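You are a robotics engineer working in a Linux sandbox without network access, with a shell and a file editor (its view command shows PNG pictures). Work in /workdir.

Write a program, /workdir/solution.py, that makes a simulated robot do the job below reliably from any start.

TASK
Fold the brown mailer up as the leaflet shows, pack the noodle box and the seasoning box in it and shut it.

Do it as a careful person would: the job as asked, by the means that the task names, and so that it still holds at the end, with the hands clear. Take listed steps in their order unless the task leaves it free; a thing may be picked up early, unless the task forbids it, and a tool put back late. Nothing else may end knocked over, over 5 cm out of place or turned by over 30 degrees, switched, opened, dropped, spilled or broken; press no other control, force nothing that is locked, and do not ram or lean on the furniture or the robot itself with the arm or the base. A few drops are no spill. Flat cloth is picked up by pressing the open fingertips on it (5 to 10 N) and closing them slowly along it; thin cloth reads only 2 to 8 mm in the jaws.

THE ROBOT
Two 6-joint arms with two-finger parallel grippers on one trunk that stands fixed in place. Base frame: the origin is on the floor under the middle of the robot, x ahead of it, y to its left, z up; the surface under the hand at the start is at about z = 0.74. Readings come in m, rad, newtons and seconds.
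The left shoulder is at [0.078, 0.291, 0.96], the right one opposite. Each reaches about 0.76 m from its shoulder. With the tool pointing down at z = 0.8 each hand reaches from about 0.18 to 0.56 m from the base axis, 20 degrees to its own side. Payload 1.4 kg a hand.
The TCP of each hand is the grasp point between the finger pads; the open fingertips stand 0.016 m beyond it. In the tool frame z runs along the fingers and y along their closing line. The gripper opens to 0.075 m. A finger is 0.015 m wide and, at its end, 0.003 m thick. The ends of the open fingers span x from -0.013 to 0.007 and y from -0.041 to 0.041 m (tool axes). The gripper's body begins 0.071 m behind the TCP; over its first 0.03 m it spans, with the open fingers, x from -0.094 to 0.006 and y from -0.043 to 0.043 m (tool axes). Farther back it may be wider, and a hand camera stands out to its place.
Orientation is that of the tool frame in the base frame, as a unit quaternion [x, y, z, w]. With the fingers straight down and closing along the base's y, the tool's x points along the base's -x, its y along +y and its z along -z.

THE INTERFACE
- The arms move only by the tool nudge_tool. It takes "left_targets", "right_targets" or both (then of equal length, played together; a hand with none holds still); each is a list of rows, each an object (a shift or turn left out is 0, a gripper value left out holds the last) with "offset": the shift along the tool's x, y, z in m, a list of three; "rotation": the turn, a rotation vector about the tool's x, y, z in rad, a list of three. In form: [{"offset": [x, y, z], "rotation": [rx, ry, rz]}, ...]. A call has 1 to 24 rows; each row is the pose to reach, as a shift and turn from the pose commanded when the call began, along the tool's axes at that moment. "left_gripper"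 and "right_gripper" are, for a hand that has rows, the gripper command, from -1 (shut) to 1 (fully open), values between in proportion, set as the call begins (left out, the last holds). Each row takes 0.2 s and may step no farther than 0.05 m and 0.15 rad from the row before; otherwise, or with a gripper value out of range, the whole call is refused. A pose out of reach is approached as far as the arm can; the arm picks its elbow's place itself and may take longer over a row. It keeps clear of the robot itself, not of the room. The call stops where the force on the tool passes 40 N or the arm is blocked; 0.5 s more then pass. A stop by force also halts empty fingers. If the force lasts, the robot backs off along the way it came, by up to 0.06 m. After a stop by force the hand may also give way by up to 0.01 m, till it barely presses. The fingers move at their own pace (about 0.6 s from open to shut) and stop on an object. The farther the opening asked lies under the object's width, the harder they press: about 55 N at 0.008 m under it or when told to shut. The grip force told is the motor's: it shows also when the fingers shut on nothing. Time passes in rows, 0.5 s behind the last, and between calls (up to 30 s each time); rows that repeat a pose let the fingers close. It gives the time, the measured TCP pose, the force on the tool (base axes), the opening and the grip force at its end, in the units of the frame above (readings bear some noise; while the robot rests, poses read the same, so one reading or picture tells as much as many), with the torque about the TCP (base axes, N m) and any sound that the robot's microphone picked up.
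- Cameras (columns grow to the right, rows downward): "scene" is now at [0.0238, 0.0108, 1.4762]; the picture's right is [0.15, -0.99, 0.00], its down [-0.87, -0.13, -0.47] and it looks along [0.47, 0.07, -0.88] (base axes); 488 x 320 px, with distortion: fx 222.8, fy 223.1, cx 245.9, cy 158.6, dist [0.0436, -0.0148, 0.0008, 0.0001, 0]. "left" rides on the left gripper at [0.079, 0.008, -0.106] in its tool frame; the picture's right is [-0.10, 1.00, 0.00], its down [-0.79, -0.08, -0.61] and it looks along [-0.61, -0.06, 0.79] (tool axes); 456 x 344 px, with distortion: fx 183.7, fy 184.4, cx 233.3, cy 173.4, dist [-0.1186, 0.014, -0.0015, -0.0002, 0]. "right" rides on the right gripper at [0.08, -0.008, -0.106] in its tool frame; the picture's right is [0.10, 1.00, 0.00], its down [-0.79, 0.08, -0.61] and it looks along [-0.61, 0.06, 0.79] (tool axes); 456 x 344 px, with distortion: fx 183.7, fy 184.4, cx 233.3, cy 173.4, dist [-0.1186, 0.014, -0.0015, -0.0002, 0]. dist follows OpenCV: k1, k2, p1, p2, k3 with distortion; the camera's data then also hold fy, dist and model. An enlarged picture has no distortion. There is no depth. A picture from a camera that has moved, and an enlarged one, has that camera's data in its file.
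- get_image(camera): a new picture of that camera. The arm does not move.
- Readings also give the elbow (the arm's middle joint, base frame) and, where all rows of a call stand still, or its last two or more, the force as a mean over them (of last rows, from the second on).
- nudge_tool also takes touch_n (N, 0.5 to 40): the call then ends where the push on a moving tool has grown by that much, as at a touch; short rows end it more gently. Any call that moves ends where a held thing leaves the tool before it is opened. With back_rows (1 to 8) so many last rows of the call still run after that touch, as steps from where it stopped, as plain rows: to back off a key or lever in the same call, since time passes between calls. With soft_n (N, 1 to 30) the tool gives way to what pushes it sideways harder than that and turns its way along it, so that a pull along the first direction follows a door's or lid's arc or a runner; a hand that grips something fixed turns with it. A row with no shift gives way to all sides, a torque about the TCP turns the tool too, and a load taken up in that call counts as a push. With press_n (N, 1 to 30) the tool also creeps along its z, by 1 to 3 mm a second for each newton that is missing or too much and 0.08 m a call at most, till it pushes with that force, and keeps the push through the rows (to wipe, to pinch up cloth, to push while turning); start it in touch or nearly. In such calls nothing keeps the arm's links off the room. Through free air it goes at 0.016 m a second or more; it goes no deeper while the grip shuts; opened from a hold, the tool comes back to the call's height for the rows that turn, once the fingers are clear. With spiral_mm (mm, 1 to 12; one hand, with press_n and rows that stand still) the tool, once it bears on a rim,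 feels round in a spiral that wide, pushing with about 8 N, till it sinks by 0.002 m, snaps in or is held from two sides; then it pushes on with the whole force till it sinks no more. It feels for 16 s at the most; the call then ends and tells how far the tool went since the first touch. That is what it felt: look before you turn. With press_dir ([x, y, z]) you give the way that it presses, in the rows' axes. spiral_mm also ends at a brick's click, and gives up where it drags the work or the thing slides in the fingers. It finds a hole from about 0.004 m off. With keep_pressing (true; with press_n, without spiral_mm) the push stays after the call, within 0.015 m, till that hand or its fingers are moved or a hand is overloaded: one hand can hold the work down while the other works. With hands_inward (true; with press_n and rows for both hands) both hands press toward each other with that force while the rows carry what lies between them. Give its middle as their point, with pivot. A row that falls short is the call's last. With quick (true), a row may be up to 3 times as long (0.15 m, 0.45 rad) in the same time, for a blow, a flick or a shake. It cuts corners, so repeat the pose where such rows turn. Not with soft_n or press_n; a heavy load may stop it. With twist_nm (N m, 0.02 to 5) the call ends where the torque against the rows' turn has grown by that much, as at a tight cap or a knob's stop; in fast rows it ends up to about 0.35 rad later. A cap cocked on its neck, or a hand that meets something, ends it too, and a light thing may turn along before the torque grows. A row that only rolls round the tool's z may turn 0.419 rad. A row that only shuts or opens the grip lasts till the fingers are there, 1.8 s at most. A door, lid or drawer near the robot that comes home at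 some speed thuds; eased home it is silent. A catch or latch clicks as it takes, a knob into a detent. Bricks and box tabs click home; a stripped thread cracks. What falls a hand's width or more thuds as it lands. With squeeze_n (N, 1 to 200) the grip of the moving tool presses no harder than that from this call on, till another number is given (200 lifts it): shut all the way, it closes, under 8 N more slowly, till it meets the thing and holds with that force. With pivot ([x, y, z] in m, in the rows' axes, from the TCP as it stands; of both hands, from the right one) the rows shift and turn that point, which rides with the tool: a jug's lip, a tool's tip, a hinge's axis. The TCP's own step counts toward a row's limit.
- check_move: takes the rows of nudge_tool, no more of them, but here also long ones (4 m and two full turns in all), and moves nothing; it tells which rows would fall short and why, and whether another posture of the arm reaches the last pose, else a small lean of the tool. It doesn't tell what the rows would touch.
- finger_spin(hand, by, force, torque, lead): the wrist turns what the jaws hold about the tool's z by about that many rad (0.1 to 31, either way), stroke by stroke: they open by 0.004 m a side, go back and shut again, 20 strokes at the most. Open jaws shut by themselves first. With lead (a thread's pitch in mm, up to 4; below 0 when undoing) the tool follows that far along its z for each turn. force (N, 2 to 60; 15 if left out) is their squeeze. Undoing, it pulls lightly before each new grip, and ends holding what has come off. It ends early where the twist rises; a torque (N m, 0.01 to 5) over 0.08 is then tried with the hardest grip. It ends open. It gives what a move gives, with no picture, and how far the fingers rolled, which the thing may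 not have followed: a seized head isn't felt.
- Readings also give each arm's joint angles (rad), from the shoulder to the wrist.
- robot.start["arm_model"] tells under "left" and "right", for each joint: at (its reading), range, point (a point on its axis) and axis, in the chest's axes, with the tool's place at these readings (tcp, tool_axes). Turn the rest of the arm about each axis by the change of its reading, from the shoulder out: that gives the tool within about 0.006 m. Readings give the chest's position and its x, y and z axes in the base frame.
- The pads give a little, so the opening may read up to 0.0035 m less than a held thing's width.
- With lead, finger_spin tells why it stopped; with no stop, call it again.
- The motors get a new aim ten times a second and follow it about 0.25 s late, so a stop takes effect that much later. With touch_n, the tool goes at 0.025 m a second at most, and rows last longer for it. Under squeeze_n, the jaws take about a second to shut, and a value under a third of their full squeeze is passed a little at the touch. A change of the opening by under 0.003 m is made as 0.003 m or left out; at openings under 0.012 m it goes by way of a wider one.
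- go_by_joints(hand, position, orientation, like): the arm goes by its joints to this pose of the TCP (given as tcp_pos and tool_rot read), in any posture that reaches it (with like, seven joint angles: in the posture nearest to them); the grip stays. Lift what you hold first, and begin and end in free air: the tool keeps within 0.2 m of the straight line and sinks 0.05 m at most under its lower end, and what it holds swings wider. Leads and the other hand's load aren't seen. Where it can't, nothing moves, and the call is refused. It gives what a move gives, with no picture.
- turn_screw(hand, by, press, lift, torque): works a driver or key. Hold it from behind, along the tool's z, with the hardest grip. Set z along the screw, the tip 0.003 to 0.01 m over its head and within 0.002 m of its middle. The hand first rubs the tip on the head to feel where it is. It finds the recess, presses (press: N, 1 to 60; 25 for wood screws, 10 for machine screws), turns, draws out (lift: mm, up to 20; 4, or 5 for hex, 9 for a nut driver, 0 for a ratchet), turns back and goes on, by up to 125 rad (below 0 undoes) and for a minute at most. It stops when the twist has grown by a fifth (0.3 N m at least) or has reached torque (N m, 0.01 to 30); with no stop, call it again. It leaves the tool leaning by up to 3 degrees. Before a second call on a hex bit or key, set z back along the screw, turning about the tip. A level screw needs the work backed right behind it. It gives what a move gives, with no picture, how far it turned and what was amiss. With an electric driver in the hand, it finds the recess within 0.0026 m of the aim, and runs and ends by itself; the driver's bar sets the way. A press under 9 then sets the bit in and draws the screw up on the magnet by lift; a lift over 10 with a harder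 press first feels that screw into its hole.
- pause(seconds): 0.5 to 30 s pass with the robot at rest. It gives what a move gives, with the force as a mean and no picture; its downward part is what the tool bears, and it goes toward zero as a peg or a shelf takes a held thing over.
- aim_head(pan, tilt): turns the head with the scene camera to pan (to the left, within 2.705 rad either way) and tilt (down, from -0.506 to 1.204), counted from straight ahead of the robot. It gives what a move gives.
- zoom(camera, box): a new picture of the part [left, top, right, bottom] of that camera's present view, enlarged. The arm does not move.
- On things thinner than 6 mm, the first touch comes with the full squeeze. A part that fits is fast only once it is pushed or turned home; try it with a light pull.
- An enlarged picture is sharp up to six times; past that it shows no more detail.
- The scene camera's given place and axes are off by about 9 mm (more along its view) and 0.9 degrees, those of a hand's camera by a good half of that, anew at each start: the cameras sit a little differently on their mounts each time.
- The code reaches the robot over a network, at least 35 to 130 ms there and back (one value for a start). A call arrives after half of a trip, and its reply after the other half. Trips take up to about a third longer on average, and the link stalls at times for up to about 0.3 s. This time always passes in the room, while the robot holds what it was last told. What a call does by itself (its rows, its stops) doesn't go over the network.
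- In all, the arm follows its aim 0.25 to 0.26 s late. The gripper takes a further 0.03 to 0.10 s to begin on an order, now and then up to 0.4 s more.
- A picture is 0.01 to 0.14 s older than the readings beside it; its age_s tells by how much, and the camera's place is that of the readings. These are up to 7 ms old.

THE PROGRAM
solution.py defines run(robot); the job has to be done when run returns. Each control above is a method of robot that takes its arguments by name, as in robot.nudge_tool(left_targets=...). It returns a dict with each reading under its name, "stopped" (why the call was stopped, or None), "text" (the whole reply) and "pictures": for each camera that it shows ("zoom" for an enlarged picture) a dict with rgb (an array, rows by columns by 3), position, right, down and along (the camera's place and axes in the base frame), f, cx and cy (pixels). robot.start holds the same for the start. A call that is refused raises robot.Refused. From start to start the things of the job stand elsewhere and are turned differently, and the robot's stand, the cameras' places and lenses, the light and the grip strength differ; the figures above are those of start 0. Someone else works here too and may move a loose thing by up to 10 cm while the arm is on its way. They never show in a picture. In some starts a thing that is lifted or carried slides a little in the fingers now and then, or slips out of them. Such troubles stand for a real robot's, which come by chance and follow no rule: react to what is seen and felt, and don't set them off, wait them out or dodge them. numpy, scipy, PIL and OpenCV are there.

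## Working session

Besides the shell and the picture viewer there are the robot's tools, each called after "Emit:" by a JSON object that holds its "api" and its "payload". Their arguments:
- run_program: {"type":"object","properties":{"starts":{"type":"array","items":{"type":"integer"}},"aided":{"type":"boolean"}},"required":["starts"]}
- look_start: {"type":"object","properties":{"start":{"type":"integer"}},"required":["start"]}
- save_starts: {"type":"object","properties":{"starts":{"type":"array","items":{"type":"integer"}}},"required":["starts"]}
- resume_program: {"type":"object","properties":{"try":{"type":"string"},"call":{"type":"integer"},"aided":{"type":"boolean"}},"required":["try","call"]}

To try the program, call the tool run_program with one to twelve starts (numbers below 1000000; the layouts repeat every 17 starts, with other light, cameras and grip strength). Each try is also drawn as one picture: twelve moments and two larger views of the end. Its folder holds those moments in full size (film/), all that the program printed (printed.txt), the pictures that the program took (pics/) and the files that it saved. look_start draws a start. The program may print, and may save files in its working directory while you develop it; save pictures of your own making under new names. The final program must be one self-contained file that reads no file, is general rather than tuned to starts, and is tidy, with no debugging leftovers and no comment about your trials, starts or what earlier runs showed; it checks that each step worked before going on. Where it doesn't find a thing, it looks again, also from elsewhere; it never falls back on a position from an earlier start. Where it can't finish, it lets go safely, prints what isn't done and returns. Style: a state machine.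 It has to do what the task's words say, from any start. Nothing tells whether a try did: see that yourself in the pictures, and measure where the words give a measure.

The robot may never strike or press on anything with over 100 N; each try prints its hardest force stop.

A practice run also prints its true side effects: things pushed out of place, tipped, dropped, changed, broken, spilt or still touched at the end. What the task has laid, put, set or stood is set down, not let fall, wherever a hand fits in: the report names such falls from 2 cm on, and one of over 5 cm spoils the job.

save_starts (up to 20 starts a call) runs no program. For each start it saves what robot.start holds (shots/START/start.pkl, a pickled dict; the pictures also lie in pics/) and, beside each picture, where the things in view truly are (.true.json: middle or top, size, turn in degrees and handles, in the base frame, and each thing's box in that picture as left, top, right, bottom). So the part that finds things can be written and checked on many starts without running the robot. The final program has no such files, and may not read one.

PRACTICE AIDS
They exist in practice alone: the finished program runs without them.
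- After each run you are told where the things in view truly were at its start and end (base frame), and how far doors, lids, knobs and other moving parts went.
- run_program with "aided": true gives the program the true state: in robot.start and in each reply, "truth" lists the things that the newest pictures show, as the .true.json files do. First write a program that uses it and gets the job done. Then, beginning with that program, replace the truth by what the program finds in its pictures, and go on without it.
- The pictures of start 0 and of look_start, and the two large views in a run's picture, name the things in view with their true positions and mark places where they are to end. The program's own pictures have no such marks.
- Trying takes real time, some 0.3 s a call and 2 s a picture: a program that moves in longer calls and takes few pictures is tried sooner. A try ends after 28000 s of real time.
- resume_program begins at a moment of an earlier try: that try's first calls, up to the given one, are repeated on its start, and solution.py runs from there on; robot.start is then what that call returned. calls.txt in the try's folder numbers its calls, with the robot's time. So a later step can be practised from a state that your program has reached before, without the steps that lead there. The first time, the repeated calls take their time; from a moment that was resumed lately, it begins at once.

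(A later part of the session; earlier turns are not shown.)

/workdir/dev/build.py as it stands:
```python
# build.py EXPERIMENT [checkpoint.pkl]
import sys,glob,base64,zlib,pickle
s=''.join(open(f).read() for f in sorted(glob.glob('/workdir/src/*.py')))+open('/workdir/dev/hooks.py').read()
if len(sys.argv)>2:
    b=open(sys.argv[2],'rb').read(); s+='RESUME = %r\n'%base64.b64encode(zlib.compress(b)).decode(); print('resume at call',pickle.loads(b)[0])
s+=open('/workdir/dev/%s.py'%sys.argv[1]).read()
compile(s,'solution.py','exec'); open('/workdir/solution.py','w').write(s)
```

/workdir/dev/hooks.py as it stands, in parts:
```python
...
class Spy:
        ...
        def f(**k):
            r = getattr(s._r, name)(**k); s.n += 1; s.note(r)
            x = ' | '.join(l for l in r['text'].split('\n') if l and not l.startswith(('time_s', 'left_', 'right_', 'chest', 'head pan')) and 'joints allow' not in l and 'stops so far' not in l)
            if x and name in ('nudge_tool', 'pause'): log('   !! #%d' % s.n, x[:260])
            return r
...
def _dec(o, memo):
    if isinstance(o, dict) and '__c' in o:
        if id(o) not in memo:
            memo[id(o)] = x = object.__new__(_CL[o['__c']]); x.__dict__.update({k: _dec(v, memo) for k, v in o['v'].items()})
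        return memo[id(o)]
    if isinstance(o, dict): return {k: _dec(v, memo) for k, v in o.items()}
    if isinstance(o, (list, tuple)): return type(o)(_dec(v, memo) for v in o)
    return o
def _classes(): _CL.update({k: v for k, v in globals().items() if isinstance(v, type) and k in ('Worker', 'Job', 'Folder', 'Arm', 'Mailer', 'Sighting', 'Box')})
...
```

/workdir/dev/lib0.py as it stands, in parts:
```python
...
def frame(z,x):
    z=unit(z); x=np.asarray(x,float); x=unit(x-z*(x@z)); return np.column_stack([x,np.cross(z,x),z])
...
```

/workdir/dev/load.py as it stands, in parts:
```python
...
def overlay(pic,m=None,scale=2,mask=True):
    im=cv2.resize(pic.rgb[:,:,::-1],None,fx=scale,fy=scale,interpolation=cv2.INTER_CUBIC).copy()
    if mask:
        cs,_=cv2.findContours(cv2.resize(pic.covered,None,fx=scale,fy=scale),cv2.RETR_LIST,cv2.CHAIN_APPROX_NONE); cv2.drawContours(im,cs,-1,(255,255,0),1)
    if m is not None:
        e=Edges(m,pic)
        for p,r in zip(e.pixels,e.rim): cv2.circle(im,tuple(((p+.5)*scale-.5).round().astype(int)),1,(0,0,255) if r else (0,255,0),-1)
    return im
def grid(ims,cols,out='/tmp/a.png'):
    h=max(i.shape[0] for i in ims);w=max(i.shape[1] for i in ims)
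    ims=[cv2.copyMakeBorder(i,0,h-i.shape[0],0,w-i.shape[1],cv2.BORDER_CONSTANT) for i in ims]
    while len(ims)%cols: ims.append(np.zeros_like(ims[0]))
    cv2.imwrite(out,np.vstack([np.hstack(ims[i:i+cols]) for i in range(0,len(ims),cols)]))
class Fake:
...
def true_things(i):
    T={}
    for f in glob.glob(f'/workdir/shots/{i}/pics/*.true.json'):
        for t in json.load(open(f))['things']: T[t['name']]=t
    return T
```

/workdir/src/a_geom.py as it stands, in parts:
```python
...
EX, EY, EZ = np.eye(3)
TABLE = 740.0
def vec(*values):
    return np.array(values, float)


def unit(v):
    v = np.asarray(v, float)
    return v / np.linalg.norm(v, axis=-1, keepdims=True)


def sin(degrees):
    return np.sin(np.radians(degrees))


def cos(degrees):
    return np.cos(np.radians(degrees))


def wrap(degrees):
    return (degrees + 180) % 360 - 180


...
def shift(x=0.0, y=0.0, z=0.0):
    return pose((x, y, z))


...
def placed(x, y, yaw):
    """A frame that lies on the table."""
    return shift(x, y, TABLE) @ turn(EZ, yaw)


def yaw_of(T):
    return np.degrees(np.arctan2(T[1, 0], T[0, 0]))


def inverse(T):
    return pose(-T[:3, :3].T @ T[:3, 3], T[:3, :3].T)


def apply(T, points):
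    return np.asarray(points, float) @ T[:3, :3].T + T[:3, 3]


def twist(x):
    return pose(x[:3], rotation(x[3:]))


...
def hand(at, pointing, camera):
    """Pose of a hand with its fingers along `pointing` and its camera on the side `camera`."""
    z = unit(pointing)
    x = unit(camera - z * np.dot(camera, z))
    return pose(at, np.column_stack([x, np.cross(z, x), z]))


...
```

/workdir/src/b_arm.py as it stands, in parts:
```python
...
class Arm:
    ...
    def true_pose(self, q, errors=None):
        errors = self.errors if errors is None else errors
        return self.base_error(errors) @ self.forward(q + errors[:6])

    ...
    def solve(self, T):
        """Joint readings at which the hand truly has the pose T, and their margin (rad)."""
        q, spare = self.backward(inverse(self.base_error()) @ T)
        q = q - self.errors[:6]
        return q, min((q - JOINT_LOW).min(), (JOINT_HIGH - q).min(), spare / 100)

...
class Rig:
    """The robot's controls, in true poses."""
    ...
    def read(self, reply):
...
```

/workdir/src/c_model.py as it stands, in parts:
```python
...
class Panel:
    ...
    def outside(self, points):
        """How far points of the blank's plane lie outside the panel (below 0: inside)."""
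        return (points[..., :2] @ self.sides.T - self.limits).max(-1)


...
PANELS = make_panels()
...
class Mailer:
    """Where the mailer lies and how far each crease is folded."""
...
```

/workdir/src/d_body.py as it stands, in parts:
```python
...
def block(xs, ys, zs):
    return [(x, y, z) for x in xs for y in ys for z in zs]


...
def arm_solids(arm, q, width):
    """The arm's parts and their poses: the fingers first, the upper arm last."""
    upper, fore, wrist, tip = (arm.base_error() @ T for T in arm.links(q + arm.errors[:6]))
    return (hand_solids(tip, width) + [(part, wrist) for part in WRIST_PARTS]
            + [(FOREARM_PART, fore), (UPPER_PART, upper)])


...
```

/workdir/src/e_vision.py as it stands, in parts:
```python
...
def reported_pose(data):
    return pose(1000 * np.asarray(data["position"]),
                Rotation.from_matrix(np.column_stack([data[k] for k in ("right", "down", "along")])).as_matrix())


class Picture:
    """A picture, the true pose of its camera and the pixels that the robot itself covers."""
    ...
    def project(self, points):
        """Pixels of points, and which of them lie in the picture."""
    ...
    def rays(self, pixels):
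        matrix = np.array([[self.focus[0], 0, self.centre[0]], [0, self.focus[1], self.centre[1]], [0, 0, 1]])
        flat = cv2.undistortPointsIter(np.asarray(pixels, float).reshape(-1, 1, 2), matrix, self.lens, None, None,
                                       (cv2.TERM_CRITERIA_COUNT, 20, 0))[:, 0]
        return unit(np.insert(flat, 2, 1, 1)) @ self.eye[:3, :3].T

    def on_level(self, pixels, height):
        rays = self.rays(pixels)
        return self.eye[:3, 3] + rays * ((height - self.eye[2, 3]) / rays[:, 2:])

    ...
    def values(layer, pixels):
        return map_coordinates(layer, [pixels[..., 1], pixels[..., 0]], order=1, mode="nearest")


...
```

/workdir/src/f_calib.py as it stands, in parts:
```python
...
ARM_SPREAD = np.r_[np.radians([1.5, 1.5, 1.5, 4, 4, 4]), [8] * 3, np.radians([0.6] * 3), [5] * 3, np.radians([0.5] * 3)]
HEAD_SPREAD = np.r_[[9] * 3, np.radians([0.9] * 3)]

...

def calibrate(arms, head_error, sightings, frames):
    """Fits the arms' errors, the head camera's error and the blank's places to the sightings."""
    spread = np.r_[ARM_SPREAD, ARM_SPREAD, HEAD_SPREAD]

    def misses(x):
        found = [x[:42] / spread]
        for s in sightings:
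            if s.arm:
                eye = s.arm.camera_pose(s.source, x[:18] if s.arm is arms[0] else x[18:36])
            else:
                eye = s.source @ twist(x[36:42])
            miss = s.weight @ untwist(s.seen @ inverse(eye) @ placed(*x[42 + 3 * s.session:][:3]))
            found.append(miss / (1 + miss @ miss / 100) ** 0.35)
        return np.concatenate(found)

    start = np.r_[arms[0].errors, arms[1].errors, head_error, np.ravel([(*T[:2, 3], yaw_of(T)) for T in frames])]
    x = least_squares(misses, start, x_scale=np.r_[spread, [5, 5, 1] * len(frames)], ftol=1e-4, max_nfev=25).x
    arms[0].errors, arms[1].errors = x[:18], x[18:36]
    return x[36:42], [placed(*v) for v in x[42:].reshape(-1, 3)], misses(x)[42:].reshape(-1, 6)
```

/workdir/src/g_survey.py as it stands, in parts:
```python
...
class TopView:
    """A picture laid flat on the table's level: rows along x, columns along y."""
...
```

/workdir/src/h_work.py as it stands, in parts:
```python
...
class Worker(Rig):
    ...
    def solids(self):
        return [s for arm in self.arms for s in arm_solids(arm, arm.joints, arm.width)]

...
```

Emit:
{"api": "run_program", "payload": {"starts": [1,3,4,12], "aided": true}}

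```text
start 1: the program ran to its end; ended at 115 s after 58 calls; force stops 0; side effects: none; picture: runs/017_start1/film.png
truly, at the start (base frame, m): brown mailer middle [0.476, -0.102, 0.741], turned -154.0 degrees; noodle box middle [0.371, 0.34, 0.751], turned 82.0 degrees; brown mailer inside top [0.478, -0.106, 0.743], turned -154.0 degrees; seasoning box middle [0.447, -0.473, 0.749], turned -58.0 degrees; brown mailer right back ear middle [0.407, -0.236, 0.741], turned to 0.0 degrees (shut 90.0, open 0.0); brown mailer right inner wall middle [0.297, -0.19, 0.741], turned to 0.0 degrees (shut 90.0, open 0.0); brown mailer right wall top middle [0.328, -0.175, 0.741], turned to -0.0 degrees (shut 90.0, open 0.0); brown mailer right outer wall middle [0.359, -0.16, 0.741], turned to -0.0 degrees (shut 90.0, open 0.0); brown mailer right lid wing middle [0.456, -0.313, 0.741], turned to 0.0 degrees (shut 90.0, open 0.0); brown mailer right front ear middle [0.328, -0.076, 0.741], turned to -0.0 degrees (shut 90.0, open 0.0); brown mailer back wall middle [0.516, -0.184, 0.741], turned to -0.0 degrees (shut 90.0, open 0.0); brown mailer lid middle [0.555, -0.263, 0.741], turned to -0.0 degrees (shut 90.0, open 0.0); brown mailer tuck flap middle [0.593, -0.34, 0.741], turned to -0.0 degrees (shut 90.0, open 0.0); brown mailer front wall middle [0.436, -0.022, 0.741], turned to 0.0 degrees (shut 90.0, open 0.0); brown mailer left back ear middle [0.624, -0.129, 0.741], turned to 0.0 degrees (shut 90.0, open 0.0); brown mailer left lid wing middle [0.654, -0.215, 0.741], turned to 0.0 degrees (shut 90.0, open 0.0)
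truly, at the end (base frame, m): brown mailer middle [0.477, -0.104, 0.742], turned -154.0 degrees; noodle box middle [0.371, 0.34, 0.751], turned 82.0 degrees; brown mailer inside top [0.479, -0.107, 0.743], turned -154.0 degrees; seasoning box middle [0.447, -0.473, 0.749], turned -58.0 degrees
truly, parts that move: brown mailer right back ear turns from 90 (shut) to 0 (open) degrees: 0 at the start, 0 to 0 on the way, 0 at the end; brown mailer right inner wall turns from 90 (shut) to 0 (open) degrees: 0 at the start, 0 to 0 on the way, -0 at the end; brown mailer right wall top turns from 90 (shut) to 0 (open) degrees: -0 at the start, -0 to -0 on the way, -0 at the end; brown mailer right outer wall turns from 90 (shut) to 0 (open) degrees: -0 at the start, -0 to -0 on the way, 0 at the end; brown mailer right lid wing turns from 90 (shut) to 0 (open) degrees: 0 at the start, 0 to 0 on the way, 0 at the end; brown mailer right front ear turns from 90 (shut) to 0 (open) degrees: -0 at the start, -0 to -0 on the way, 0 at the end; brown mailer back wall turns from 90 (shut) to 0 (open) degrees: -0 at the start, -0 to -0 on the way, -0 at the end; brown mailer lid turns from 90 (shut) to 0 (open) degrees: -0 at the start, -0 to -0 on the way, 0 at the end

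start 3: the program ran to its end; ended at 114 s after 63 calls; force stops 0; side effects: none; picture: runs/017_start3/film.png
truly, at the start (base frame, m): brown mailer middle [0.329, -0.082, 0.741], turned -34.0 degrees; noodle box middle [0.351, 0.305, 0.751], turned -41.0 degrees; brown mailer inside top [0.332, -0.079, 0.743], turned -34.0 degrees; seasoning box middle [0.267, -0.331, 0.749], turned -11.0 degrees; brown mailer right front ear middle [0.38, -0.224, 0.741], turned to -0.0 degrees (shut 90.0, open 0.0); brown mailer front wall middle [0.279, -0.157, 0.741], turned to 0.0 degrees (shut 90.0, open 0.0); brown mailer right outer wall middle [0.437, -0.155, 0.741], turned to -0.0 degrees (shut 90.0, open 0.0); brown mailer right wall top middle [0.466, -0.175, 0.741], turned to 0.0 degrees (shut 90.0, open 0.0); brown mailer left back ear middle [0.279, 0.06, 0.741], turned to 0.0 degrees (shut 90.0, open 0.0); brown mailer right inner wall middle [0.494, -0.194, 0.741], turned to 0.0 degrees (shut 90.0, open 0.0); brown mailer left outer wall middle [0.222, -0.009, 0.741], turned to -0.0 degrees (shut 90.0, open 0.0); brown mailer left wall top middle [0.193, 0.01, 0.741], turned to -0.0 degrees (shut 90.0, open 0.0); brown mailer left lid wing middle [0.339, 0.129, 0.741], turned to 0.0 degrees (shut 90.0, open 0.0); brown mailer left inner wall middle [0.165, 0.03, 0.741], turned to -0.0 degrees (shut 90.0, open 0.0); brown mailer right back ear middle [0.48, -0.076, 0.741], turned to 0.0 degrees (shut 90.0, open 0.0); brown mailer back wall middle [0.38, -0.007, 0.741], turned to -0.0 degrees (shut 90.0, open 0.0)
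truly, at the end (base frame, m): brown mailer middle [0.329, -0.082, 0.741], turned -34.0 degrees; noodle box middle [0.351, 0.305, 0.751], turned -41.0 degrees; brown mailer inside top [0.332, -0.079, 0.743], turned -34.0 degrees; seasoning box middle [0.267, -0.331, 0.749], turned -11.0 degrees
truly, parts that move: brown mailer right front ear turns from 90 (shut) to 0 (open) degrees: -0 at the start, -0 to -0 on the way, 0 at the end; brown mailer front wall turns from 90 (shut) to 0 (open) degrees: 0 at the start, 0 to 0 on the way, 0 at the end; brown mailer right outer wall turns from 90 (shut) to 0 (open) degrees: -0 at the start, -0 to -0 on the way, 0 at the end; brown mailer right wall top turns from 90 (shut) to 0 (open) degrees: 0 at the start, 0 to 0 on the way, -0 at the end; brown mailer left back ear turns from 90 (shut) to 0 (open) degrees: 0 at the start, 0 to 0 on the way, 0 at the end; brown mailer right inner wall turns from 90 (shut) to 0 (open) degrees: 0 at the start, 0 to 0 on the way, -0 at the end; brown mailer left outer wall turns from 90 (shut) to 0 (open) degrees: -0 at the start, -0 to -0 on the way, 0 at the end; brown mailer left wall top turns from 90 (shut) to 0 (open) degrees: -0 at the start, -0 to -0 on the way, -0 at the end

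start 4: the program ran to its end; ended at 109 s after 57 calls; force stops 0; side effects: none; picture: runs/017_start4/film.png
truly, at the start (base frame, m): brown mailer middle [0.534, 0.195, 0.741], turned 151.0 degrees; noodle box middle [0.497, 0.489, 0.751], turned -53.0 degrees; brown mailer inside top [0.532, 0.192, 0.743], turned 151.0 degrees; seasoning box middle [0.611, -0.274, 0.749], turned -111.0 degrees; brown mailer right lid wing middle [0.35, 0.091, 0.741], turned to 0.0 degrees (shut 90.0, open 0.0); brown mailer right inner wall middle [0.359, 0.291, 0.741], turned to -0.0 degrees (shut 90.0, open 0.0); brown mailer tuck flap middle [0.406, -0.037, 0.741], turned to -0.0 degrees (shut 90.0, open 0.0); brown mailer right wall top middle [0.389, 0.275, 0.741], turned to -0.0 degrees (shut 90.0, open 0.0); brown mailer right back ear middle [0.384, 0.176, 0.741], turned to 0.0 degrees (shut 90.0, open 0.0); brown mailer right outer wall middle [0.42, 0.258, 0.741], turned to -0.0 degrees (shut 90.0, open 0.0); brown mailer lid middle [0.447, 0.038, 0.741], turned to -0.0 degrees (shut 90.0, open 0.0); brown mailer right front ear middle [0.47, 0.332, 0.741], turned to -0.0 degrees (shut 90.0, open 0.0); brown mailer back wall middle [0.49, 0.116, 0.741], turned to -0.0 degrees (shut 90.0, open 0.0); brown mailer left lid wing middle [0.543, -0.016, 0.741], turned to 0.0 degrees (shut 90.0, open 0.0); brown mailer front wall middle [0.577, 0.274, 0.741], turned to 0.0 degrees (shut 90.0, open 0.0); brown mailer left back ear middle [0.597, 0.059, 0.741], turned to 0.0 degrees (shut 90.0, open 0.0)
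truly, at the end (base frame, m): brown mailer middle [0.538, 0.199, 0.741], turned 151.0 degrees; noodle box middle [0.497, 0.489, 0.751], turned -53.0 degrees; brown mailer inside top [0.536, 0.196, 0.743], turned 151.0 degrees; seasoning box middle [0.611, -0.274, 0.749], turned -111.0 degrees; brown mailer right inner wall middle [0.364, 0.295, 0.742], turned to -0.0 degrees (shut 90.0, open 0.0); brown mailer right wall top middle [0.394, 0.279, 0.742], turned to -0.0 degrees (shut 90.0, open 0.0)
truly, parts that move: brown mailer right lid wing turns from 90 (shut) to 0 (open) degrees: 0 at the start, 0 to 0 on the way, 0 at the end; brown mailer right inner wall turns from 90 (shut) to 0 (open) degrees: -0 at the start, -0 to -0 on the way, -0 at the end; brown mailer tuck flap turns from 90 (shut) to 0 (open) degrees: -0 at the start, -0 to -0 on the way, -0 at the end; brown mailer right wall top turns from 90 (shut) to 0 (open) degrees: -0 at the start, -0 to -0 on the way, -0 at the end; brown mailer right back ear turns from 90 (shut) to 0 (open) degrees: 0 at the start, 0 to 0 on the way, 0 at the end; brown mailer right outer wall turns from 90 (shut) to 0 (open) degrees: -0 at the start, -0 to -0 on the way, 0 at the end; brown mailer lid turns from 90 (shut) to 0 (open) degrees: -0 at the start, -0 to -0 on the way, -0 at the end; brown mailer right front ear turns from 90 (shut) to 0 (open) degrees: -0 at the start, -0 to -0 on the way, 0 at the end

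start 12: the program ran to its end; ended at 107 s after 55 calls; force stops 0; side effects: none; picture: runs/017_start12/film.png
truly, at the start (base frame, m): brown mailer middle [0.476, 0.233, 0.741], turned -131.0 degrees; noodle box middle [0.433, 0.597, 0.751], turned 112.0 degrees; brown mailer inside top [0.479, 0.23, 0.743], turned -131.0 degrees; seasoning box middle [0.683, -0.126, 0.749], turned -28.0 degrees; brown mailer right inner wall middle [0.344, 0.083, 0.741], turned to 0.0 degrees (shut 90.0, open 0.0); brown mailer right wall top middle [0.367, 0.109, 0.741], turned to -0.0 degrees (shut 90.0, open 0.0); brown mailer right outer wall middle [0.39, 0.135, 0.741], turned to -0.0 degrees (shut 90.0, open 0.0); brown mailer right front ear middle [0.329, 0.2, 0.741], turned to -0.0 degrees (shut 90.0, open 0.0); brown mailer right back ear middle [0.462, 0.083, 0.741], turned to 0.0 degrees (shut 90.0, open 0.0); brown mailer right lid wing middle [0.538, 0.031, 0.741], turned to 0.0 degrees (shut 90.0, open 0.0); brown mailer front wall middle [0.408, 0.292, 0.741], turned to 0.0 degrees (shut 90.0, open 0.0); brown mailer back wall middle [0.544, 0.173, 0.741], turned to -0.0 degrees (shut 90.0, open 0.0); brown mailer lid middle [0.61, 0.114, 0.741], turned to -0.0 degrees (shut 90.0, open 0.0); brown mailer left front ear middle [0.489, 0.382, 0.741], turned to -0.0 degrees (shut 90.0, open 0.0)
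truly, at the end (base frame, m): brown mailer middle [0.479, 0.236, 0.741], turned -131.0 degrees; noodle box middle [0.433, 0.597, 0.751], turned 112.0 degrees; brown mailer inside top [0.482, 0.234, 0.743], turned -131.0 degrees; seasoning box middle [0.683, -0.126, 0.749], turned -28.0 degrees; brown mailer left front ear middle [0.492, 0.386, 0.742], turned to 0.0 degrees (shut 90.0, open 0.0); brown mailer front wall middle [0.411, 0.296, 0.742], turned to 0.0 degrees (shut 90.0, open 0.0)
truly, parts that move: brown mailer right inner wall turns from 90 (shut) to 0 (open) degrees: 0 at the start, 0 to 0 on the way, -0 at the end; brown mailer right wall top turns from 90 (shut) to 0 (open) degrees: -0 at the start, -0 to -0 on the way, -0 at the end; brown mailer right outer wall turns from 90 (shut) to 0 (open) degrees: -0 at the start, -0 to -0 on the way, 0 at the end; brown mailer right front ear turns from 90 (shut) to 0 (open) degrees: -0 at the start, -0 to -0 on the way, 0 at the end; brown mailer right back ear turns from 90 (shut) to 0 (open) degrees: 0 at the start, 0 to 0 on the way, 0 at the end; brown mailer right lid wing turns from 90 (shut) to 0 (open) degrees: 0 at the start, 0 to 0 on the way, 0 at the end; brown mailer front wall turns from 90 (shut) to 0 (open) degrees: 0 at the start, 0 to 0 on the way, 0 at the end; brown mailer back wall turns from 90 (shut) to 0 (open) degrees: -0 at the start, -0 to -0 on the way, 0 at the end
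```

```bash
cd /workdir
for s in 1 3 4 12; do echo "--- $s"; cat runs/017_start$s/log.txt | cut -c1-170; done
```

```text
--- 1
[ 492.5 -103.5  740. ] -152.94492056446134 M[476, -102, 741] y-154.0 t0 
15 [0.5 2.  1.7 1.3 1.7 0.9 3.7 2.8 1.8 1.9 1.4 3.  3.  3.5 2.4]
[ 486.  -105.2  740. ] -153.57887165059074
== checkpoint cal call 38 t 76 M[476, -102, 741] y-154.0 t0 
#42 85s  l [-11.   8.   7.]>[-9.5  8.1 11.5] F[ 1. -0.  2.] w0 M[476, -102, 741] y-154.0 t0 
#43 86s  l [-11.   8.   3.]>[-9.5  7.4  7. ] F[-0.  2.  5.] w0 M[476, -102, 741] y-154.0 t0 
#44 88s  l [-11.   8.  -1.]>[-8.9  7.5  6.1] F[ 2. -8.  9.] w0 M[476, -102, 741] y-154.0 t0 
#45 89s  l [-11.   8.  -5.]>[-8.4  7.3  4.8] F[ 3. -9. 14.] w0 M[476, -103, 741] y-154.0 t0 
#46 90s  l [-11.   8.  -9.]>[-9.1  8.1  3.9] F[ 2. -7. 18.] w0 M[477, -103, 741] y-154.0 t0 
#52 104s  r [11. 52.  7.]>[11.7 51.9  9.7] F[ 2. -1.  1.] w0 M[477, -104, 741] y-154.0 t0 
#53 106s  r [11. 52.  3.]>[11.8 51.8  6.1] F[-0. -0.  1.] w0 M[477, -104, 741] y-154.0 t0 
#54 107s  r [11. 52. -1.]>[11.2 52.   1.7] F[-1. -0.  2.] w0 M[477, -104, 741] y-154.0 t0 
#55 108s  r [11. 52. -5.]>[11.5 51.5  1.3] F[-5.  1. 10.] w0 M[477, -104, 741] y-154.0 t0 
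#56 109s  r [11. 52. -9.]>[11.7 51.8  0.3] F[ 4. -1. 13.] w0 M[477, -104, 741] y-154.0 t0 
148.29907202720642 8.62020715
--- 3
[313.3 -79.3 739.9] -33.368767849661005 M[329, -82, 741] y-34.0 t0 
19 [0.9 2.1 2.4 3.1 3.2 1.9 2.1 3.4 2.  2.3 1.9 3.1 2.1 1.6 1.6 2.3 1.4 2.2 1.4]
[318.9 -80.5 740. ] -34.096122178859794
== checkpoint cal call 45 t 80 M[329, -82, 741] y-34.0 t0 
#48 88s  l [-14.  51.   7.]>[-16.1  49.3   8.6] F[-7.  1.  0.] w0 M[329, -82, 741] y-34.0 t0 
#49 89s  l [-14.  51.   3.]>[-15.5  48.7   5.2] F[-1. -0.  2.] w0 M[329, -82, 741] y-34.0 t0 
#50 90s  l [-14.  51.  -1.]>[-15.   48.8   1.9] F[-1. -1.  2.] w0 M[329, -82, 741] y-34.0 t0 
#51 92s  l [-14.  51.  -5.]>[-15.1  49.1   0.2] F[-4.  1.  7.] w0 M[329, -82, 741] y-34.0 t0 
#52 93s  l [-14.  51.  -9.]>[-15.4  49.5  -0.6] F[-5.  1. 12.] w0 M[329, -82, 741] y-34.0 t0 
#57 105s  r [14.  9.  7.]>[13.   9.2  9.9] F[ 0. -0.  2.] w0 M[329, -82, 741] y-34.0 t0 
#58 106s  r [14.  9.  3.]>[12.3  8.2  4.9] F[-1. -3.  2.] w0 M[329, -82, 741] y-34.0 t0 
#59 107s  r [14.  9. -1.]>[12.4  8.7  0.8] F[-0. -1.  3.] w0 M[329, -82, 741] y-34.0 t0 
#60 108s  r [14.  9. -5.]>[12.   8.2 -0.2] F[-1. -3. 10.] w0 M[329, -82, 741] y-34.0 t0 
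#61 110s  r [14.  9. -9.]>[11.7  8.  -0.9] F[-0. -2. 18.] w0 M[329, -82, 741] y-34.0 t0 
152.16315484046936 8.667304788
--- 4
[544.7 214.1 740. ] 150.4745037351322 M[534, 195, 741] y151.0 t0 
15 [0.2 2.3 2.3 2.6 2.6 3.  2.3 2.9 1.3 1.7 2.9 3.1 2.2 1.2 0.8]
[532.2 199.  740. ] 151.4597802899675
== checkpoint cal call 37 t 69 M[534, 195, 741] y151.0 t0 
#40 77s  l [12.  8.  7.]>[12.1  9.3  9.6] F[9. 3. 1.] w0 M[534, 195, 741] y151.0 t0 
#41 78s  l [12.  8.  3.]>[11.   9.2  6.7] F[-1. -0.  2.] w0 M[534, 195, 741] y151.0 t0 
#42 79s  l [12.  8. -1.]>[10.9  9.5  2.5] F[ 1. -0.  2.] w0 M[534, 195, 741] y151.0 t0 
#43 80s  l [12.  8. -5.]>[11.5  9.6  1.3] F[-6. -2.  8.] w0 M[534, 195, 741] y151.0 t0 
#44 82s  l [12.  8. -9.]>[11.5  9.  -0. ] F[ 6.  3. 11.] w0 M[534, 195, 741] y151.0 t0 
#50 96s  r [-12.  52.   7.]>[-9.8 51.3 10. ] F[-1. -1.  3.] w0 M[534, 195, 741] y151.0 t0 
#51 98s  r [-12.  52.   3.]>[-10.8  50.8   7.4] F[-0. -2.  5.] w0 M[534, 196, 741] y151.0 t0 
#52 99s  r [-12.  52.  -1.]>[-11.2  49.6   6.8] F[ 1. -1.  6.] w0 M[535, 196, 741] y151.0 t0 
#53 100s  r [-12.  52.  -5.]>[-11.8  47.4   5.8] F[3. 7. 9.] w0 M[536, 198, 741] y151.0 t0 
#54 101s  r [-12.  52.  -9.]>[-12.7  45.5   5.3] F[ 1.  4. 10.] w0 M[538, 199, 741] y151.0 t0 
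143.7346704006195 8.437846188
--- 12
[475. 226. 740.] -131.35290096701817 M[476, 233, 741] y-131.0 t0 
14 [0.3 3.3 2.2 1.6 1.9 3.3 2.3 1.6 3.1 2.8 1.7 1.3 2.  1.8]
[464.3 231.6 740. ] -131.0278232397389
== checkpoint cal call 35 t 68 M[476, 233, 741] y-131.0 t0 
#38 75s  l [-19.  14.   7.]>[-19.1  13.    8.2] F[-0. -1.  2.] w0 M[476, 233, 741] y-131.0 t0 
#39 76s  l [-19.  14.   3.]>[-19.1  13.2   4.7] F[ 0. -0.  2.] w0 M[476, 233, 741] y-131.0 t0 
#40 77s  l [-19.  14.  -1.]>[-18.6  12.6   1.3] F[-1. -1.  2.] w0 M[476, 233, 741] y-131.0 t0 
#41 78s  l [-19.  14.  -5.]>[-18.5  12.8   0.1] F[ 2. -5.  7.] w0 M[476, 233, 741] y-131.0 t0 
#42 80s  l [-19.  14.  -9.]>[-18.7  12.3  -0.7] F[ 2. -4. 13.] w0 M[476, 233, 741] y-131.0 t0 
#48 94s  r [19. 46.  7.]>[20.4 48.6  9. ] F[ 4. -0.  2.] w0 M[476, 233, 741] y-131.0 t0 
#49 96s  r [19. 46.  3.]>[19.8 47.7  6. ] F[-0.  0.  2.] w0 M[476, 233, 741] y-131.0 t0 
#50 97s  r [19. 46. -1.]>[19.1 47.7  3.6] F[ 0. -0.  4.] w0 M[476, 233, 741] y-131.0 t0 
#51 98s  r [19. 46. -5.]>[15.6 47.   2.8] F[ 2. -0.  7.] w0 M[477, 235, 741] y-131.0 t0 
#52 99s  r [19. 46. -9.]>[13.1 47.5  2.2] F[ 9. -0.  9.] w0 M[479, 236, 741] y-131.0 t0 
137.70247054100037 7.473134789
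```

```bash
cd /workdir && python3 - <<'EOF'
s=open('src/f_calib.py').read()
s=s.replace('''def calibrate(arms,''','''def finger_ends(arm, pictures):
    """Directions (x/z, y/z) in which the hand's camera sees the ends of its open fingers."""
    lens = pictures[0]
    red = np.percentile([p.rgb[..., 0] for p in pictures], 60, axis=0).astype(np.float32)
    ends = []
    for pixel in lens.project(apply(lens.eye @ inverse(arm.mount), FINGER_ENDS))[0]:
        u, v = pixel.round().astype(int) - 24
        patch = cv2.resize(red[v:v + 48, u:u + 48], None, fx=4, fy=4, interpolation=cv2.INTER_CUBIC)
        dark = patch < (np.percentile(patch, 3) + np.median(patch[:96])) / 2
        _, labels, stats, _ = cv2.connectedComponentsWithStats(dark.astype(np.uint8))
        rows, columns = np.nonzero(labels == 1 + stats[1:, cv2.CC_STAT_AREA].argmax())
        end = rows < rows.min() + 16
        ray = lens.rays(vec(u, v) + (vec(columns[end].mean(), rows[end].mean()) - 1.5) / 4)[0] @ lens.eye[:3, :3]
        ends.append(ray[:2] / ray[2])
    return np.array(ends)


def calibrate(arms,''')
s=s.replace('''HEAD_SPREAD =''','''FINGER_ENDS = vec((4, 39.5, -2), (4, -39.5, -2))
HEAD_SPREAD =''')
s=s.replace('''        for s in sightings:
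''','''        for arm, errors in zip(arms, (x[:18], x[18:36])):
            ends = apply(inverse(arm.mount @ twist(errors[12:])), FINGER_ENDS)
            found.append(np.arcsinh((ends[:, :2] / ends[:, 2:] - arm.ends).ravel() / 0.004) * 3 * getattr(arm,"k",1))
        for s in sightings:
''').replace('[42:].reshape(-1, 6)','[42:]')
open('src/f_calib.py','w').write(s)
EOF
cat >> dev/load.py <<'EOF'
_cwd=os.getcwd(); os.chdir('/tmp'); exec(open('/workdir/dev/hooks.py').read()); os.chdir(_cwd)
def log(*a): print(*a)
def loadck(f):
    _classes(); n,ang,e=pickle.load(open(f,'rb')); return _dec(e,{})
def runpic(f):
    d=json.load(open(f[:-4]+'.json')); d={k:np.array(v) if isinstance(v,list) else v for k,v in d.items()}; d['rgb']=cv2.imread(f)[:,:,::-1].copy(); return d
np.set_printoptions(precision=2)
EOF
cat > /tmp/t.py <<'EOF'
exec(open('/workdir/dev/load.py').read())
touch={1:[((-8.9,7.5,6.1),0),((11.2,52,1.9),0)],3:[((-15,48.8,1.2),0),((12.4,8.7,0.8),0)],4:[((11,9.5,2.2),0),((-10.8,50.8,7.4),0)],12:[((-18.6,12.6,1.2),0),((19,47.7,3.6),0)]}
for st in(1,3,4,12):
    w=loadck(f'/workdir/runs/017_start{st}/ck_cal.pkl'); sh=pickle.load(open(f'/workdir/runs/017_start{st}/shots.pkl','rb')); d=Fake(st).start['pictures']; Q=[]
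    for a,(P,_) in zip(w.arms,touch[st]):
        a.ends=finger_ends(a,[Picture({**d[a.name],'rgb':r},np.eye(4)) for r in sh[a.name]])
        C=a.mount@twist(a.errors[12:]); R=np.insert(a.ends,2,1,1)@C[:3,:3].T; t=(-2-C[2,3])/R[:,2:]; X=C[:3,3]+R*t
        P=apply(w.mailer.frame,P); dd=unit((a.base-P)*(1,1,0)); lean=max(0,np.linalg.norm((a.base-P)[:2])-480)/200; Q.append(a.solve(hand(P,-EZ-lean*dd,dd))[0])
        print(st,a.name,len(sh[a.name]),X[:,:2].ravel(),'sep',X[0,1]-X[1,1],'touch',P[2]-740,'lean %.2f'%lean)
    he,fr,ms=calibrate(w.arms,w.head_error,w.sightings,w.places)
    print('    after',[a.true_pose(q)[2,3]-740 for a,q in zip(w.arms,Q)],ms[:8],np.linalg.norm(ms[8:].reshape(-1,6),axis=1).mean())
EOF
python3 /tmp/t.py
```

```text
1 left 5 [  5.74  39.23   5.95 -38.9 ] sep 78.12751161558047 touch 6.100000000000023 lean 0.59
1 right 9 [  3.62  40.26   2.75 -40.05] sep 80.31684888009784 touch 1.8999999999999773 lean 0.00
    after [np.float64(5.148909028306434), np.float64(2.564738037990196)] [ 0.09  0.15  0.1   0.46 -1.81  0.14  1.03 -0.76] 2.2345523439692205
3 left 9 [  2.47  41.24   2.52 -39.64] sep 80.8831824910421 touch 1.2000000000000455 lean 0.00
3 right 9 [  2.67  39.82   3.21 -40.52] sep 80.33930983944967 touch 0.7999999999999545 lean 0.00
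    after [np.float64(2.489983304074258), np.float64(1.9885763774393581)] [-2.43  0.19  1.15 -0.76 -0.78 -0.72  1.3   0.28] 2.325206880531371
4 left 9 [  2.93  39.74   2.98 -40.31] sep 80.0569960009611 touch 2.2000000000000455 lean 0.00
4 right 5 [  4.9   39.41   4.66 -40.11] sep 79.52971426688183 touch 7.399999999999977 lean 0.81
    after [np.float64(2.9808737051932894), np.float64(7.651320805133992)] [-0.67 -0.39  0.93 -0.32 -0.69  0.25  0.74  0.29] 2.194336448436766
12 left 9 [  3.8   39.15   3.21 -40.73] sep 79.87865321093264 touch 1.2000000000000455 lean 0.00
12 right 4 [  2.61  40.93   2.62 -40.39] sep 81.318740283641 touch 3.6000000000000227 lean 0.84
    after [np.float64(1.6663800735730092), np.float64(4.776736715793504)] [-0.68  0.02  1.31 -0.23 -0.54 -0.11  0.73  0.23] 2.191445161649921
```

```bash
cd /workdir && sed -i 's/FINGER_ENDS = vec((4, 39.5, -2), (4, -39.5, -2))/FINGER_ENDS = vec((3.6, 40, -2), (3.6, -40, -2))/; s/ \* getattr(arm,"k",1)//' src/f_calib.py && cat > /tmp/t.py <<'EOF'
exec(open('/workdir/dev/load.py').read())
ims=[]
for st in(1,3,4,12):
    w=loadck(f'/workdir/runs/017_start{st}/ck_cal.pkl'); f=sorted(glob.glob(f'/workdir/runs/017_start{st}/pics/*_scene.png'))[1]; d=runpic(f)
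    p=Picture(d,reported_pose(d)@twist(w.head_error),w.solids()); tv=TopView(p)
    ims.append(overlay(p,w.mailer,1.4))
    im=(np.exp(tv.colour)*170).clip(0,255).astype(np.uint8)*tv.shown[...,None]; im=cv2.resize(im[::-1,::-1,::-1],None,fx=2,fy=2); ims.append(im)
grid(ims,2)
EOF
python3 /tmp/t.py
```

```text
(no output)
```

View /tmp/a.png

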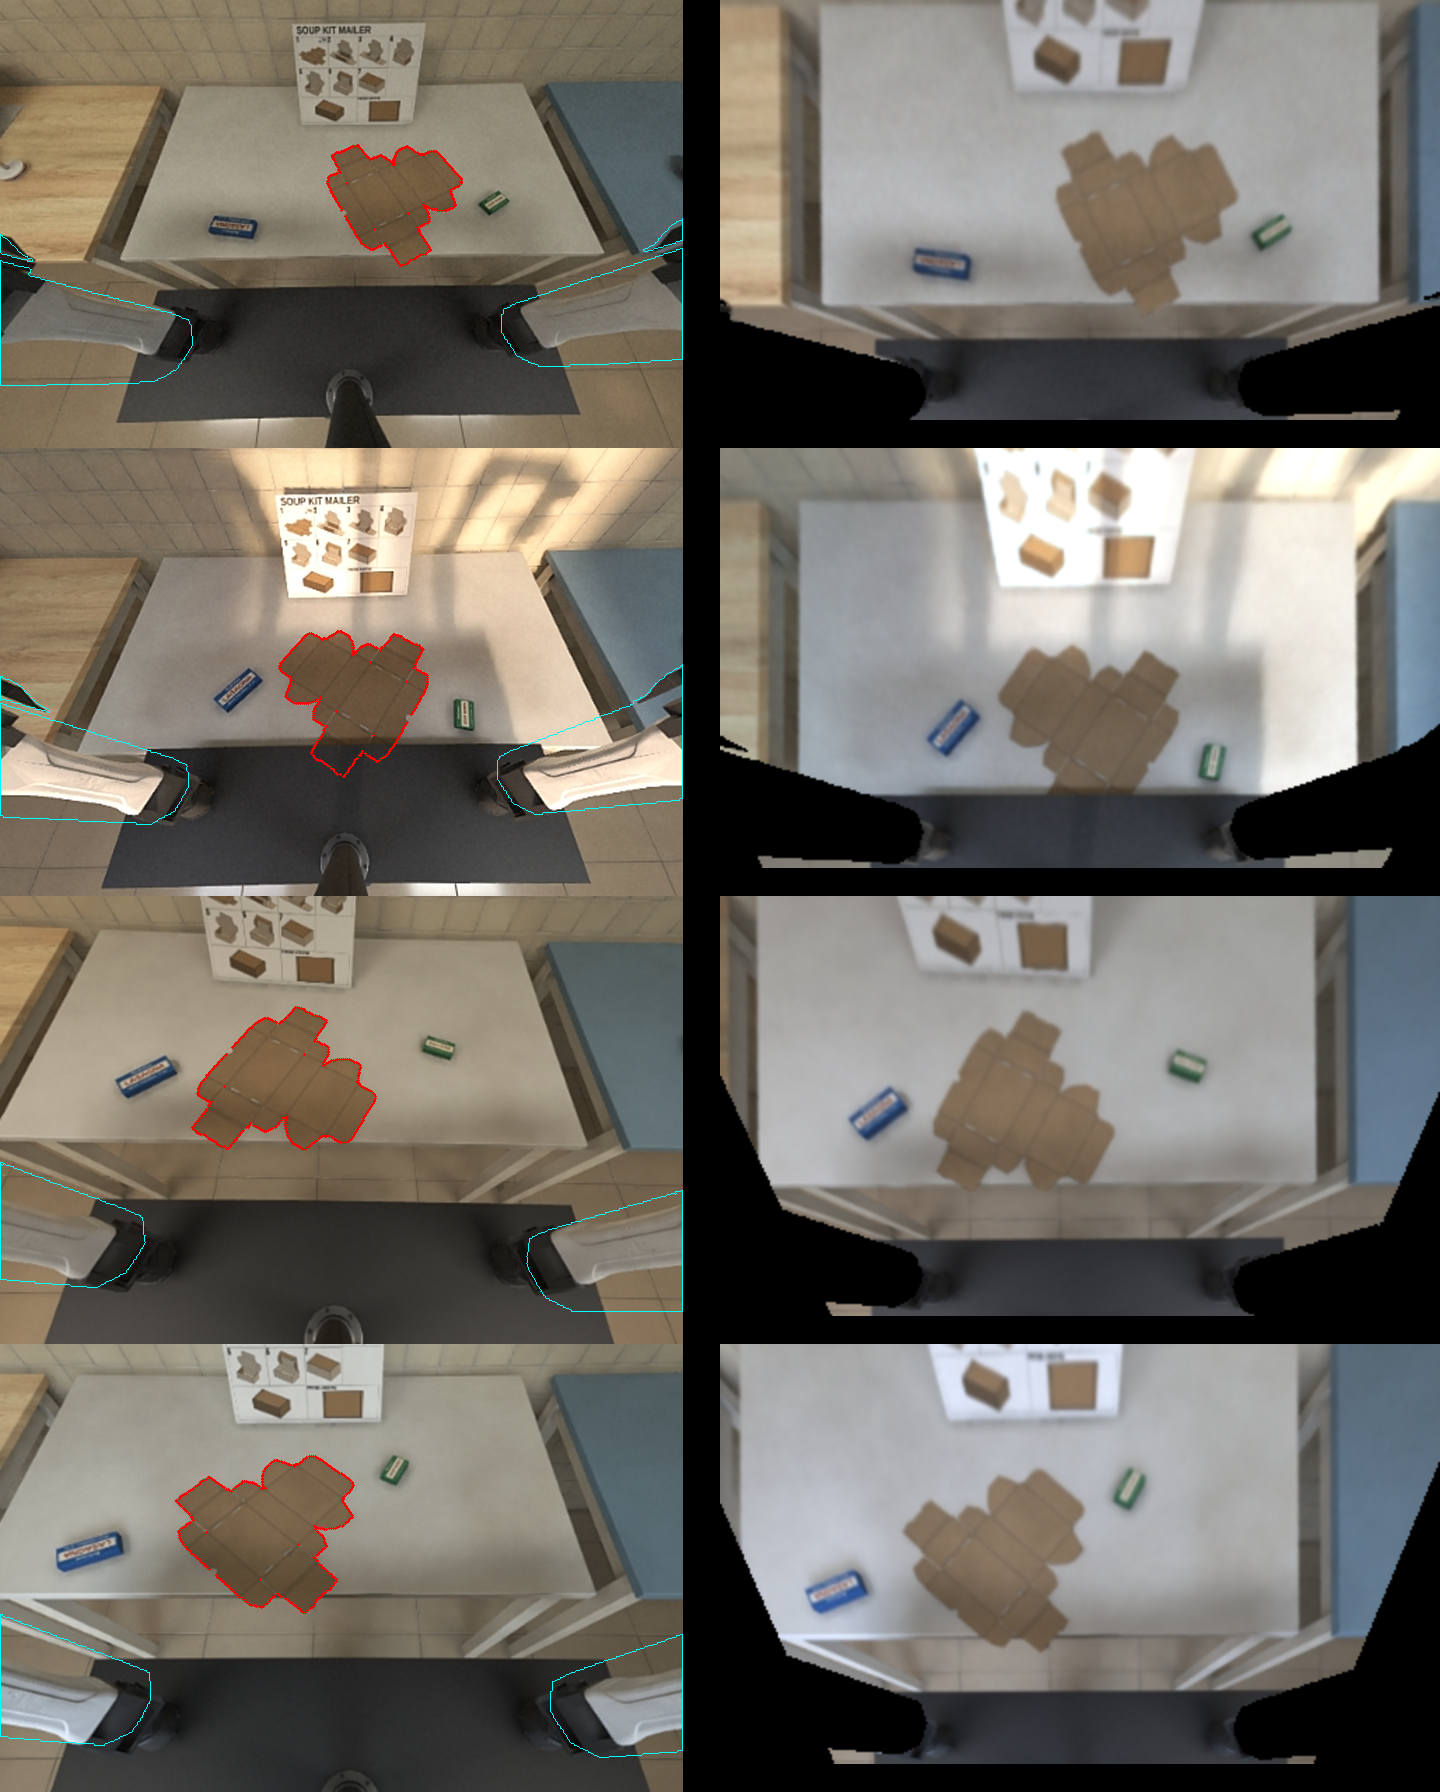

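```bash
cd /workdir && cat >> src/g_survey.py <<'EOF'
    def table_bounds(self, mailer):
        """The table's near edge, its right and left ends, and the line at which the leaflet begins."""
        flat = apply(inverse(mailer.frame), np.dstack([self.x, self.y, np.full(self.x.shape, TABLE)]))
        blank = np.min([panel.outside(flat) for panel in PANELS.values()], axis=0) < 25
        bare = (abs(self.tint) < 0.17) & (self.colour.mean(2) > -0.6)
        known = self.shown & ~blank
        xs, ys = self.x[:, 0], self.y[0]
        middle = known & (abs(self.y) < 450)
        rows = (bare & middle).sum(1) > 0.6 * middle.sum(1) + 1
        near = xs[np.argmax(np.convolve(rows, np.ones(12))[11:] >= 12)] + 10
        band = known & (self.x > near + 30) & (self.x < near + 400)
        beyond = (bare & band).sum(0) < 0.35 * band.sum(0)
        right, left = ys[beyond & (ys < -400)].max(initial=-900), ys[beyond & (ys > 400)].min(initial=900)
        printed = (self.tint > 0.3) & middle & (self.x > near + 400)
        printed = cv2.erode(printed.astype(np.uint8), np.ones((5, 5), np.uint8)) > 0
        return near, right + 10, left - 10, min(self.x[printed].min(initial=1100) - 55, near + 560)


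BOX_SIZES = {"noodle box": vec(130, 54, 22), "seasoning box": vec(80, 48, 18)}


class Box:
    """One of the two boxes; its frame lies under its middle, with x along its length."""

    def __init__(self, name, frame):
        self.name, self.frame = name, frame

    @property
    def size(self):
        return BOX_SIZES[self.name]

    def points(self, counts=(9, 5, 2)):
        spans = [np.linspace(*ends, n) for ends, n in zip(((-0.5, 0.5), (-0.5, 0.5), (0, 1)), counts)]
        return apply(self.frame, np.array(block(*spans)) * self.size)


def find_box(name, picture, white, level=TABLE, near=None):
    """The box as it lies on this level, known by its colour, or None. `white` is the table's colour."""
    red, green, blue = np.moveaxis(picture.colour - white, 2, 0)
    if name == "noodle box":
        mask = (blue - red > 0.45) & (blue - green > 0.15)
    else:
        mask = (green - red > 0.25) & (green - blue > 0.1)
    size = BOX_SIZES[name]
    contours = cv2.findContours(cv2.morphologyEx(mask.astype(np.uint8), cv2.MORPH_CLOSE, np.ones((3, 3), np.uint8)),
                                cv2.RETR_EXTERNAL, cv2.CHAIN_APPROX_NONE)[0]
    pixels = [c[:, 0].astype(float) for c in contours if len(c) >= 8]
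    spots = [picture.on_level(p, level + size[2] / 2)[:, :2] for p in pixels]
    directions = np.array([(cos(a), sin(a)) for a in range(0, 360, 10)])
    best = 3.0, None
    for spot in spots:
        middle = (spot.min(0) + spot.max(0)) / 2
        if not (100 < middle[0] < 850 and abs(middle[1]) < 800) or (near is not None and np.linalg.norm(middle - near[:2]) > 160):
            continue
        parts = [i for i, other in enumerate(spots) if np.linalg.norm(other - middle, axis=1).max() < 0.75 * size[0]]
        if not parts:
            continue
        (x, y), sides, yaw = cv2.minAreaRect(np.vstack([spots[i] for i in parts]).astype(np.float32))
        extent = (np.vstack([pixels[i] for i in parts]) @ directions.T).max(0) + 0.6
        scale = np.linalg.norm(picture.eye[:3, 3] - (x, y, level)) / picture.focus[0]

        def misses(v):
            corners = Box(name, shift(z=level - TABLE) @ placed(*v)).points((2, 2, 2))
            return scale * ((picture.project(corners)[0] @ directions.T).max(0) - extent)

        fit = least_squares(misses, (x, y, yaw + 90 * (sides[0] < sides[1])), loss="soft_l1", f_scale=2)
        miss = np.median(abs(fit.fun)) / max(1.0, 0.5 * scale)
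        if miss < best[0]:
            best = miss, Box(name, shift(z=level - TABLE) @ placed(*fit.x))
    return best[1]

EOF
cat > /tmp/t.py <<'EOF'
exec(open('/workdir/dev/load.py').read())
for st in(1,3,4,12):
    w=loadck(f'/workdir/runs/017_start{st}/ck_cal.pkl'); f=sorted(glob.glob(f'/workdir/runs/017_start{st}/pics/*_scene.png'))[1]; d=runpic(f)
    p=Picture(d,reported_pose(d)@twist(w.head_error),w.solids()); tv=TopView(p); print(st,tv.table_bounds(w.mailer)); T=true_things(st)
    for n in BOX_SIZES:
        b=find_box(n,p,tv.table_colour); print('  ',n,b and (b.frame[:2,3]-np.array(T[n]['centre'][:2])*1000,round(wrap(2*(yaw_of(b.frame)-T[n]['yaw']))/2,1)))
for st in range(17):
    r=Rig(Fake(st)); d=r.robot.start['pictures']['scene']; p=Picture(d,reported_pose(d),sum((arm_solids(a,a.joints,a.width) for a in r.arms),[])); tv=TopView(p); T=true_things(st); m=T['brown mailer']
    out=[]
    for n in BOX_SIZES:
        b=find_box(n,p,tv.table_colour); out.append(b and (b.frame[:2,3]-np.array(T[n]['centre'][:2])*1000,round(float(wrap(2*(yaw_of(b.frame)-T[n]['yaw']))/2),1)))
    print(st,np.array(tv.table_bounds(Mailer(placed(m['centre'][0]*1000,m['centre'][1]*1000,m['yaw'])))),*out)
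EOF
python3 /tmp/t.py
```

```text
1 (np.float64(290.0), np.float64(-745.0), np.float64(640.0), np.float64(800.0))
   noodle box (array([10.  , -3.18]), np.float64(-3.5))
   seasoning box (array([14.82, -2.6 ]), np.float64(3.8))
3 (np.float64(200.0), np.float64(-690.0), np.float64(695.0), np.float64(680.0))
   noodle box (array([-8.98,  3.52]), np.float64(0.6))
   seasoning box (array([-7.53,  2.64]), np.float64(-2.3))
4 (np.float64(330.0), np.float64(-585.0), np.float64(800.0), np.float64(830.0))
   noodle box (array([-2.03,  4.65]), np.float64(2.7))
   seasoning box None
12 (np.float64(195.0), np.float64(-545.0), np.float64(890.0), np.float64(755.0))
   noodle box (array([-13.  ,  -2.19]), np.float64(-0.6))
   seasoning box (array([-7.37,  1.72]), np.float64(0.7))
0 [ 255. -585.  890.  715.] (array([21.4 , -3.86]), -1.3) (array([21.35,  4.43]), 2.1)
1 [ 300. -890.  655.  815.] None None
2 [ 280. -615.  790.  780.] (array([-0.25, -1.52]), -0.0) (array([ 1.62, -6.1 ]), 2.8)
3 [ 195. -630.  795.  670.] (array([-20.32,  -0.74]), 0.9) (array([-10.42,  -1.93]), -1.3)
4 [ 325. -570.  510.  845.] None None
5 [ 215. -575.  485.  725.] (array([68.31, 80.5 ]), -11.8) (array([  4.94, -11.76]), -5.6)
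6 [ 230. -745.  620.  720.] (array([ 17.68, -16.44]), -1.7) (array([ 14.6 , -13.56]), 1.7)
7 [ 270. -615.  835.  830.] (array([-10.48,  -6.29]), 0.2) (array([-10.66,   0.46]), -1.7)
8 [ 285. -835.  620.  815.] (array([ 19.21, -17.94]), -2.5) None
9 [ 205. -565.  685.  745.] None (array([-2.23, 12.37]), -2.1)
10 [ 210. -685.  805.  660.] (array([-6.33, -9.43]), -2.3) (array([-3.06, -8.2 ]), -1.4)
11 [ 205. -890.  830.  670.] (array([-4.13,  1.11]), -0.1) (array([-11.61,   1.18]), -2.2)
12 [ 200. -890.  890.  760.] (array([ 1.46, -6.4 ]), -1.2) None
13 [ 250. -655.  505.  760.] (array([21.8 , -3.96]), 2.0) (array([ 18.92, -11.08]), -0.6)
14 [ 225. -890.  845.  620.] (array([-4.28,  0.69]), 2.1) (array([  0.93, -10.4 ]), 2.4)
15 [ 230. -890.  890.  670.] None (array([-1.56, 11.3 ]), 1.4)
16 [ 285. -810.  650.  755.] (array([6.5 , 3.23]), -2.1) None
```

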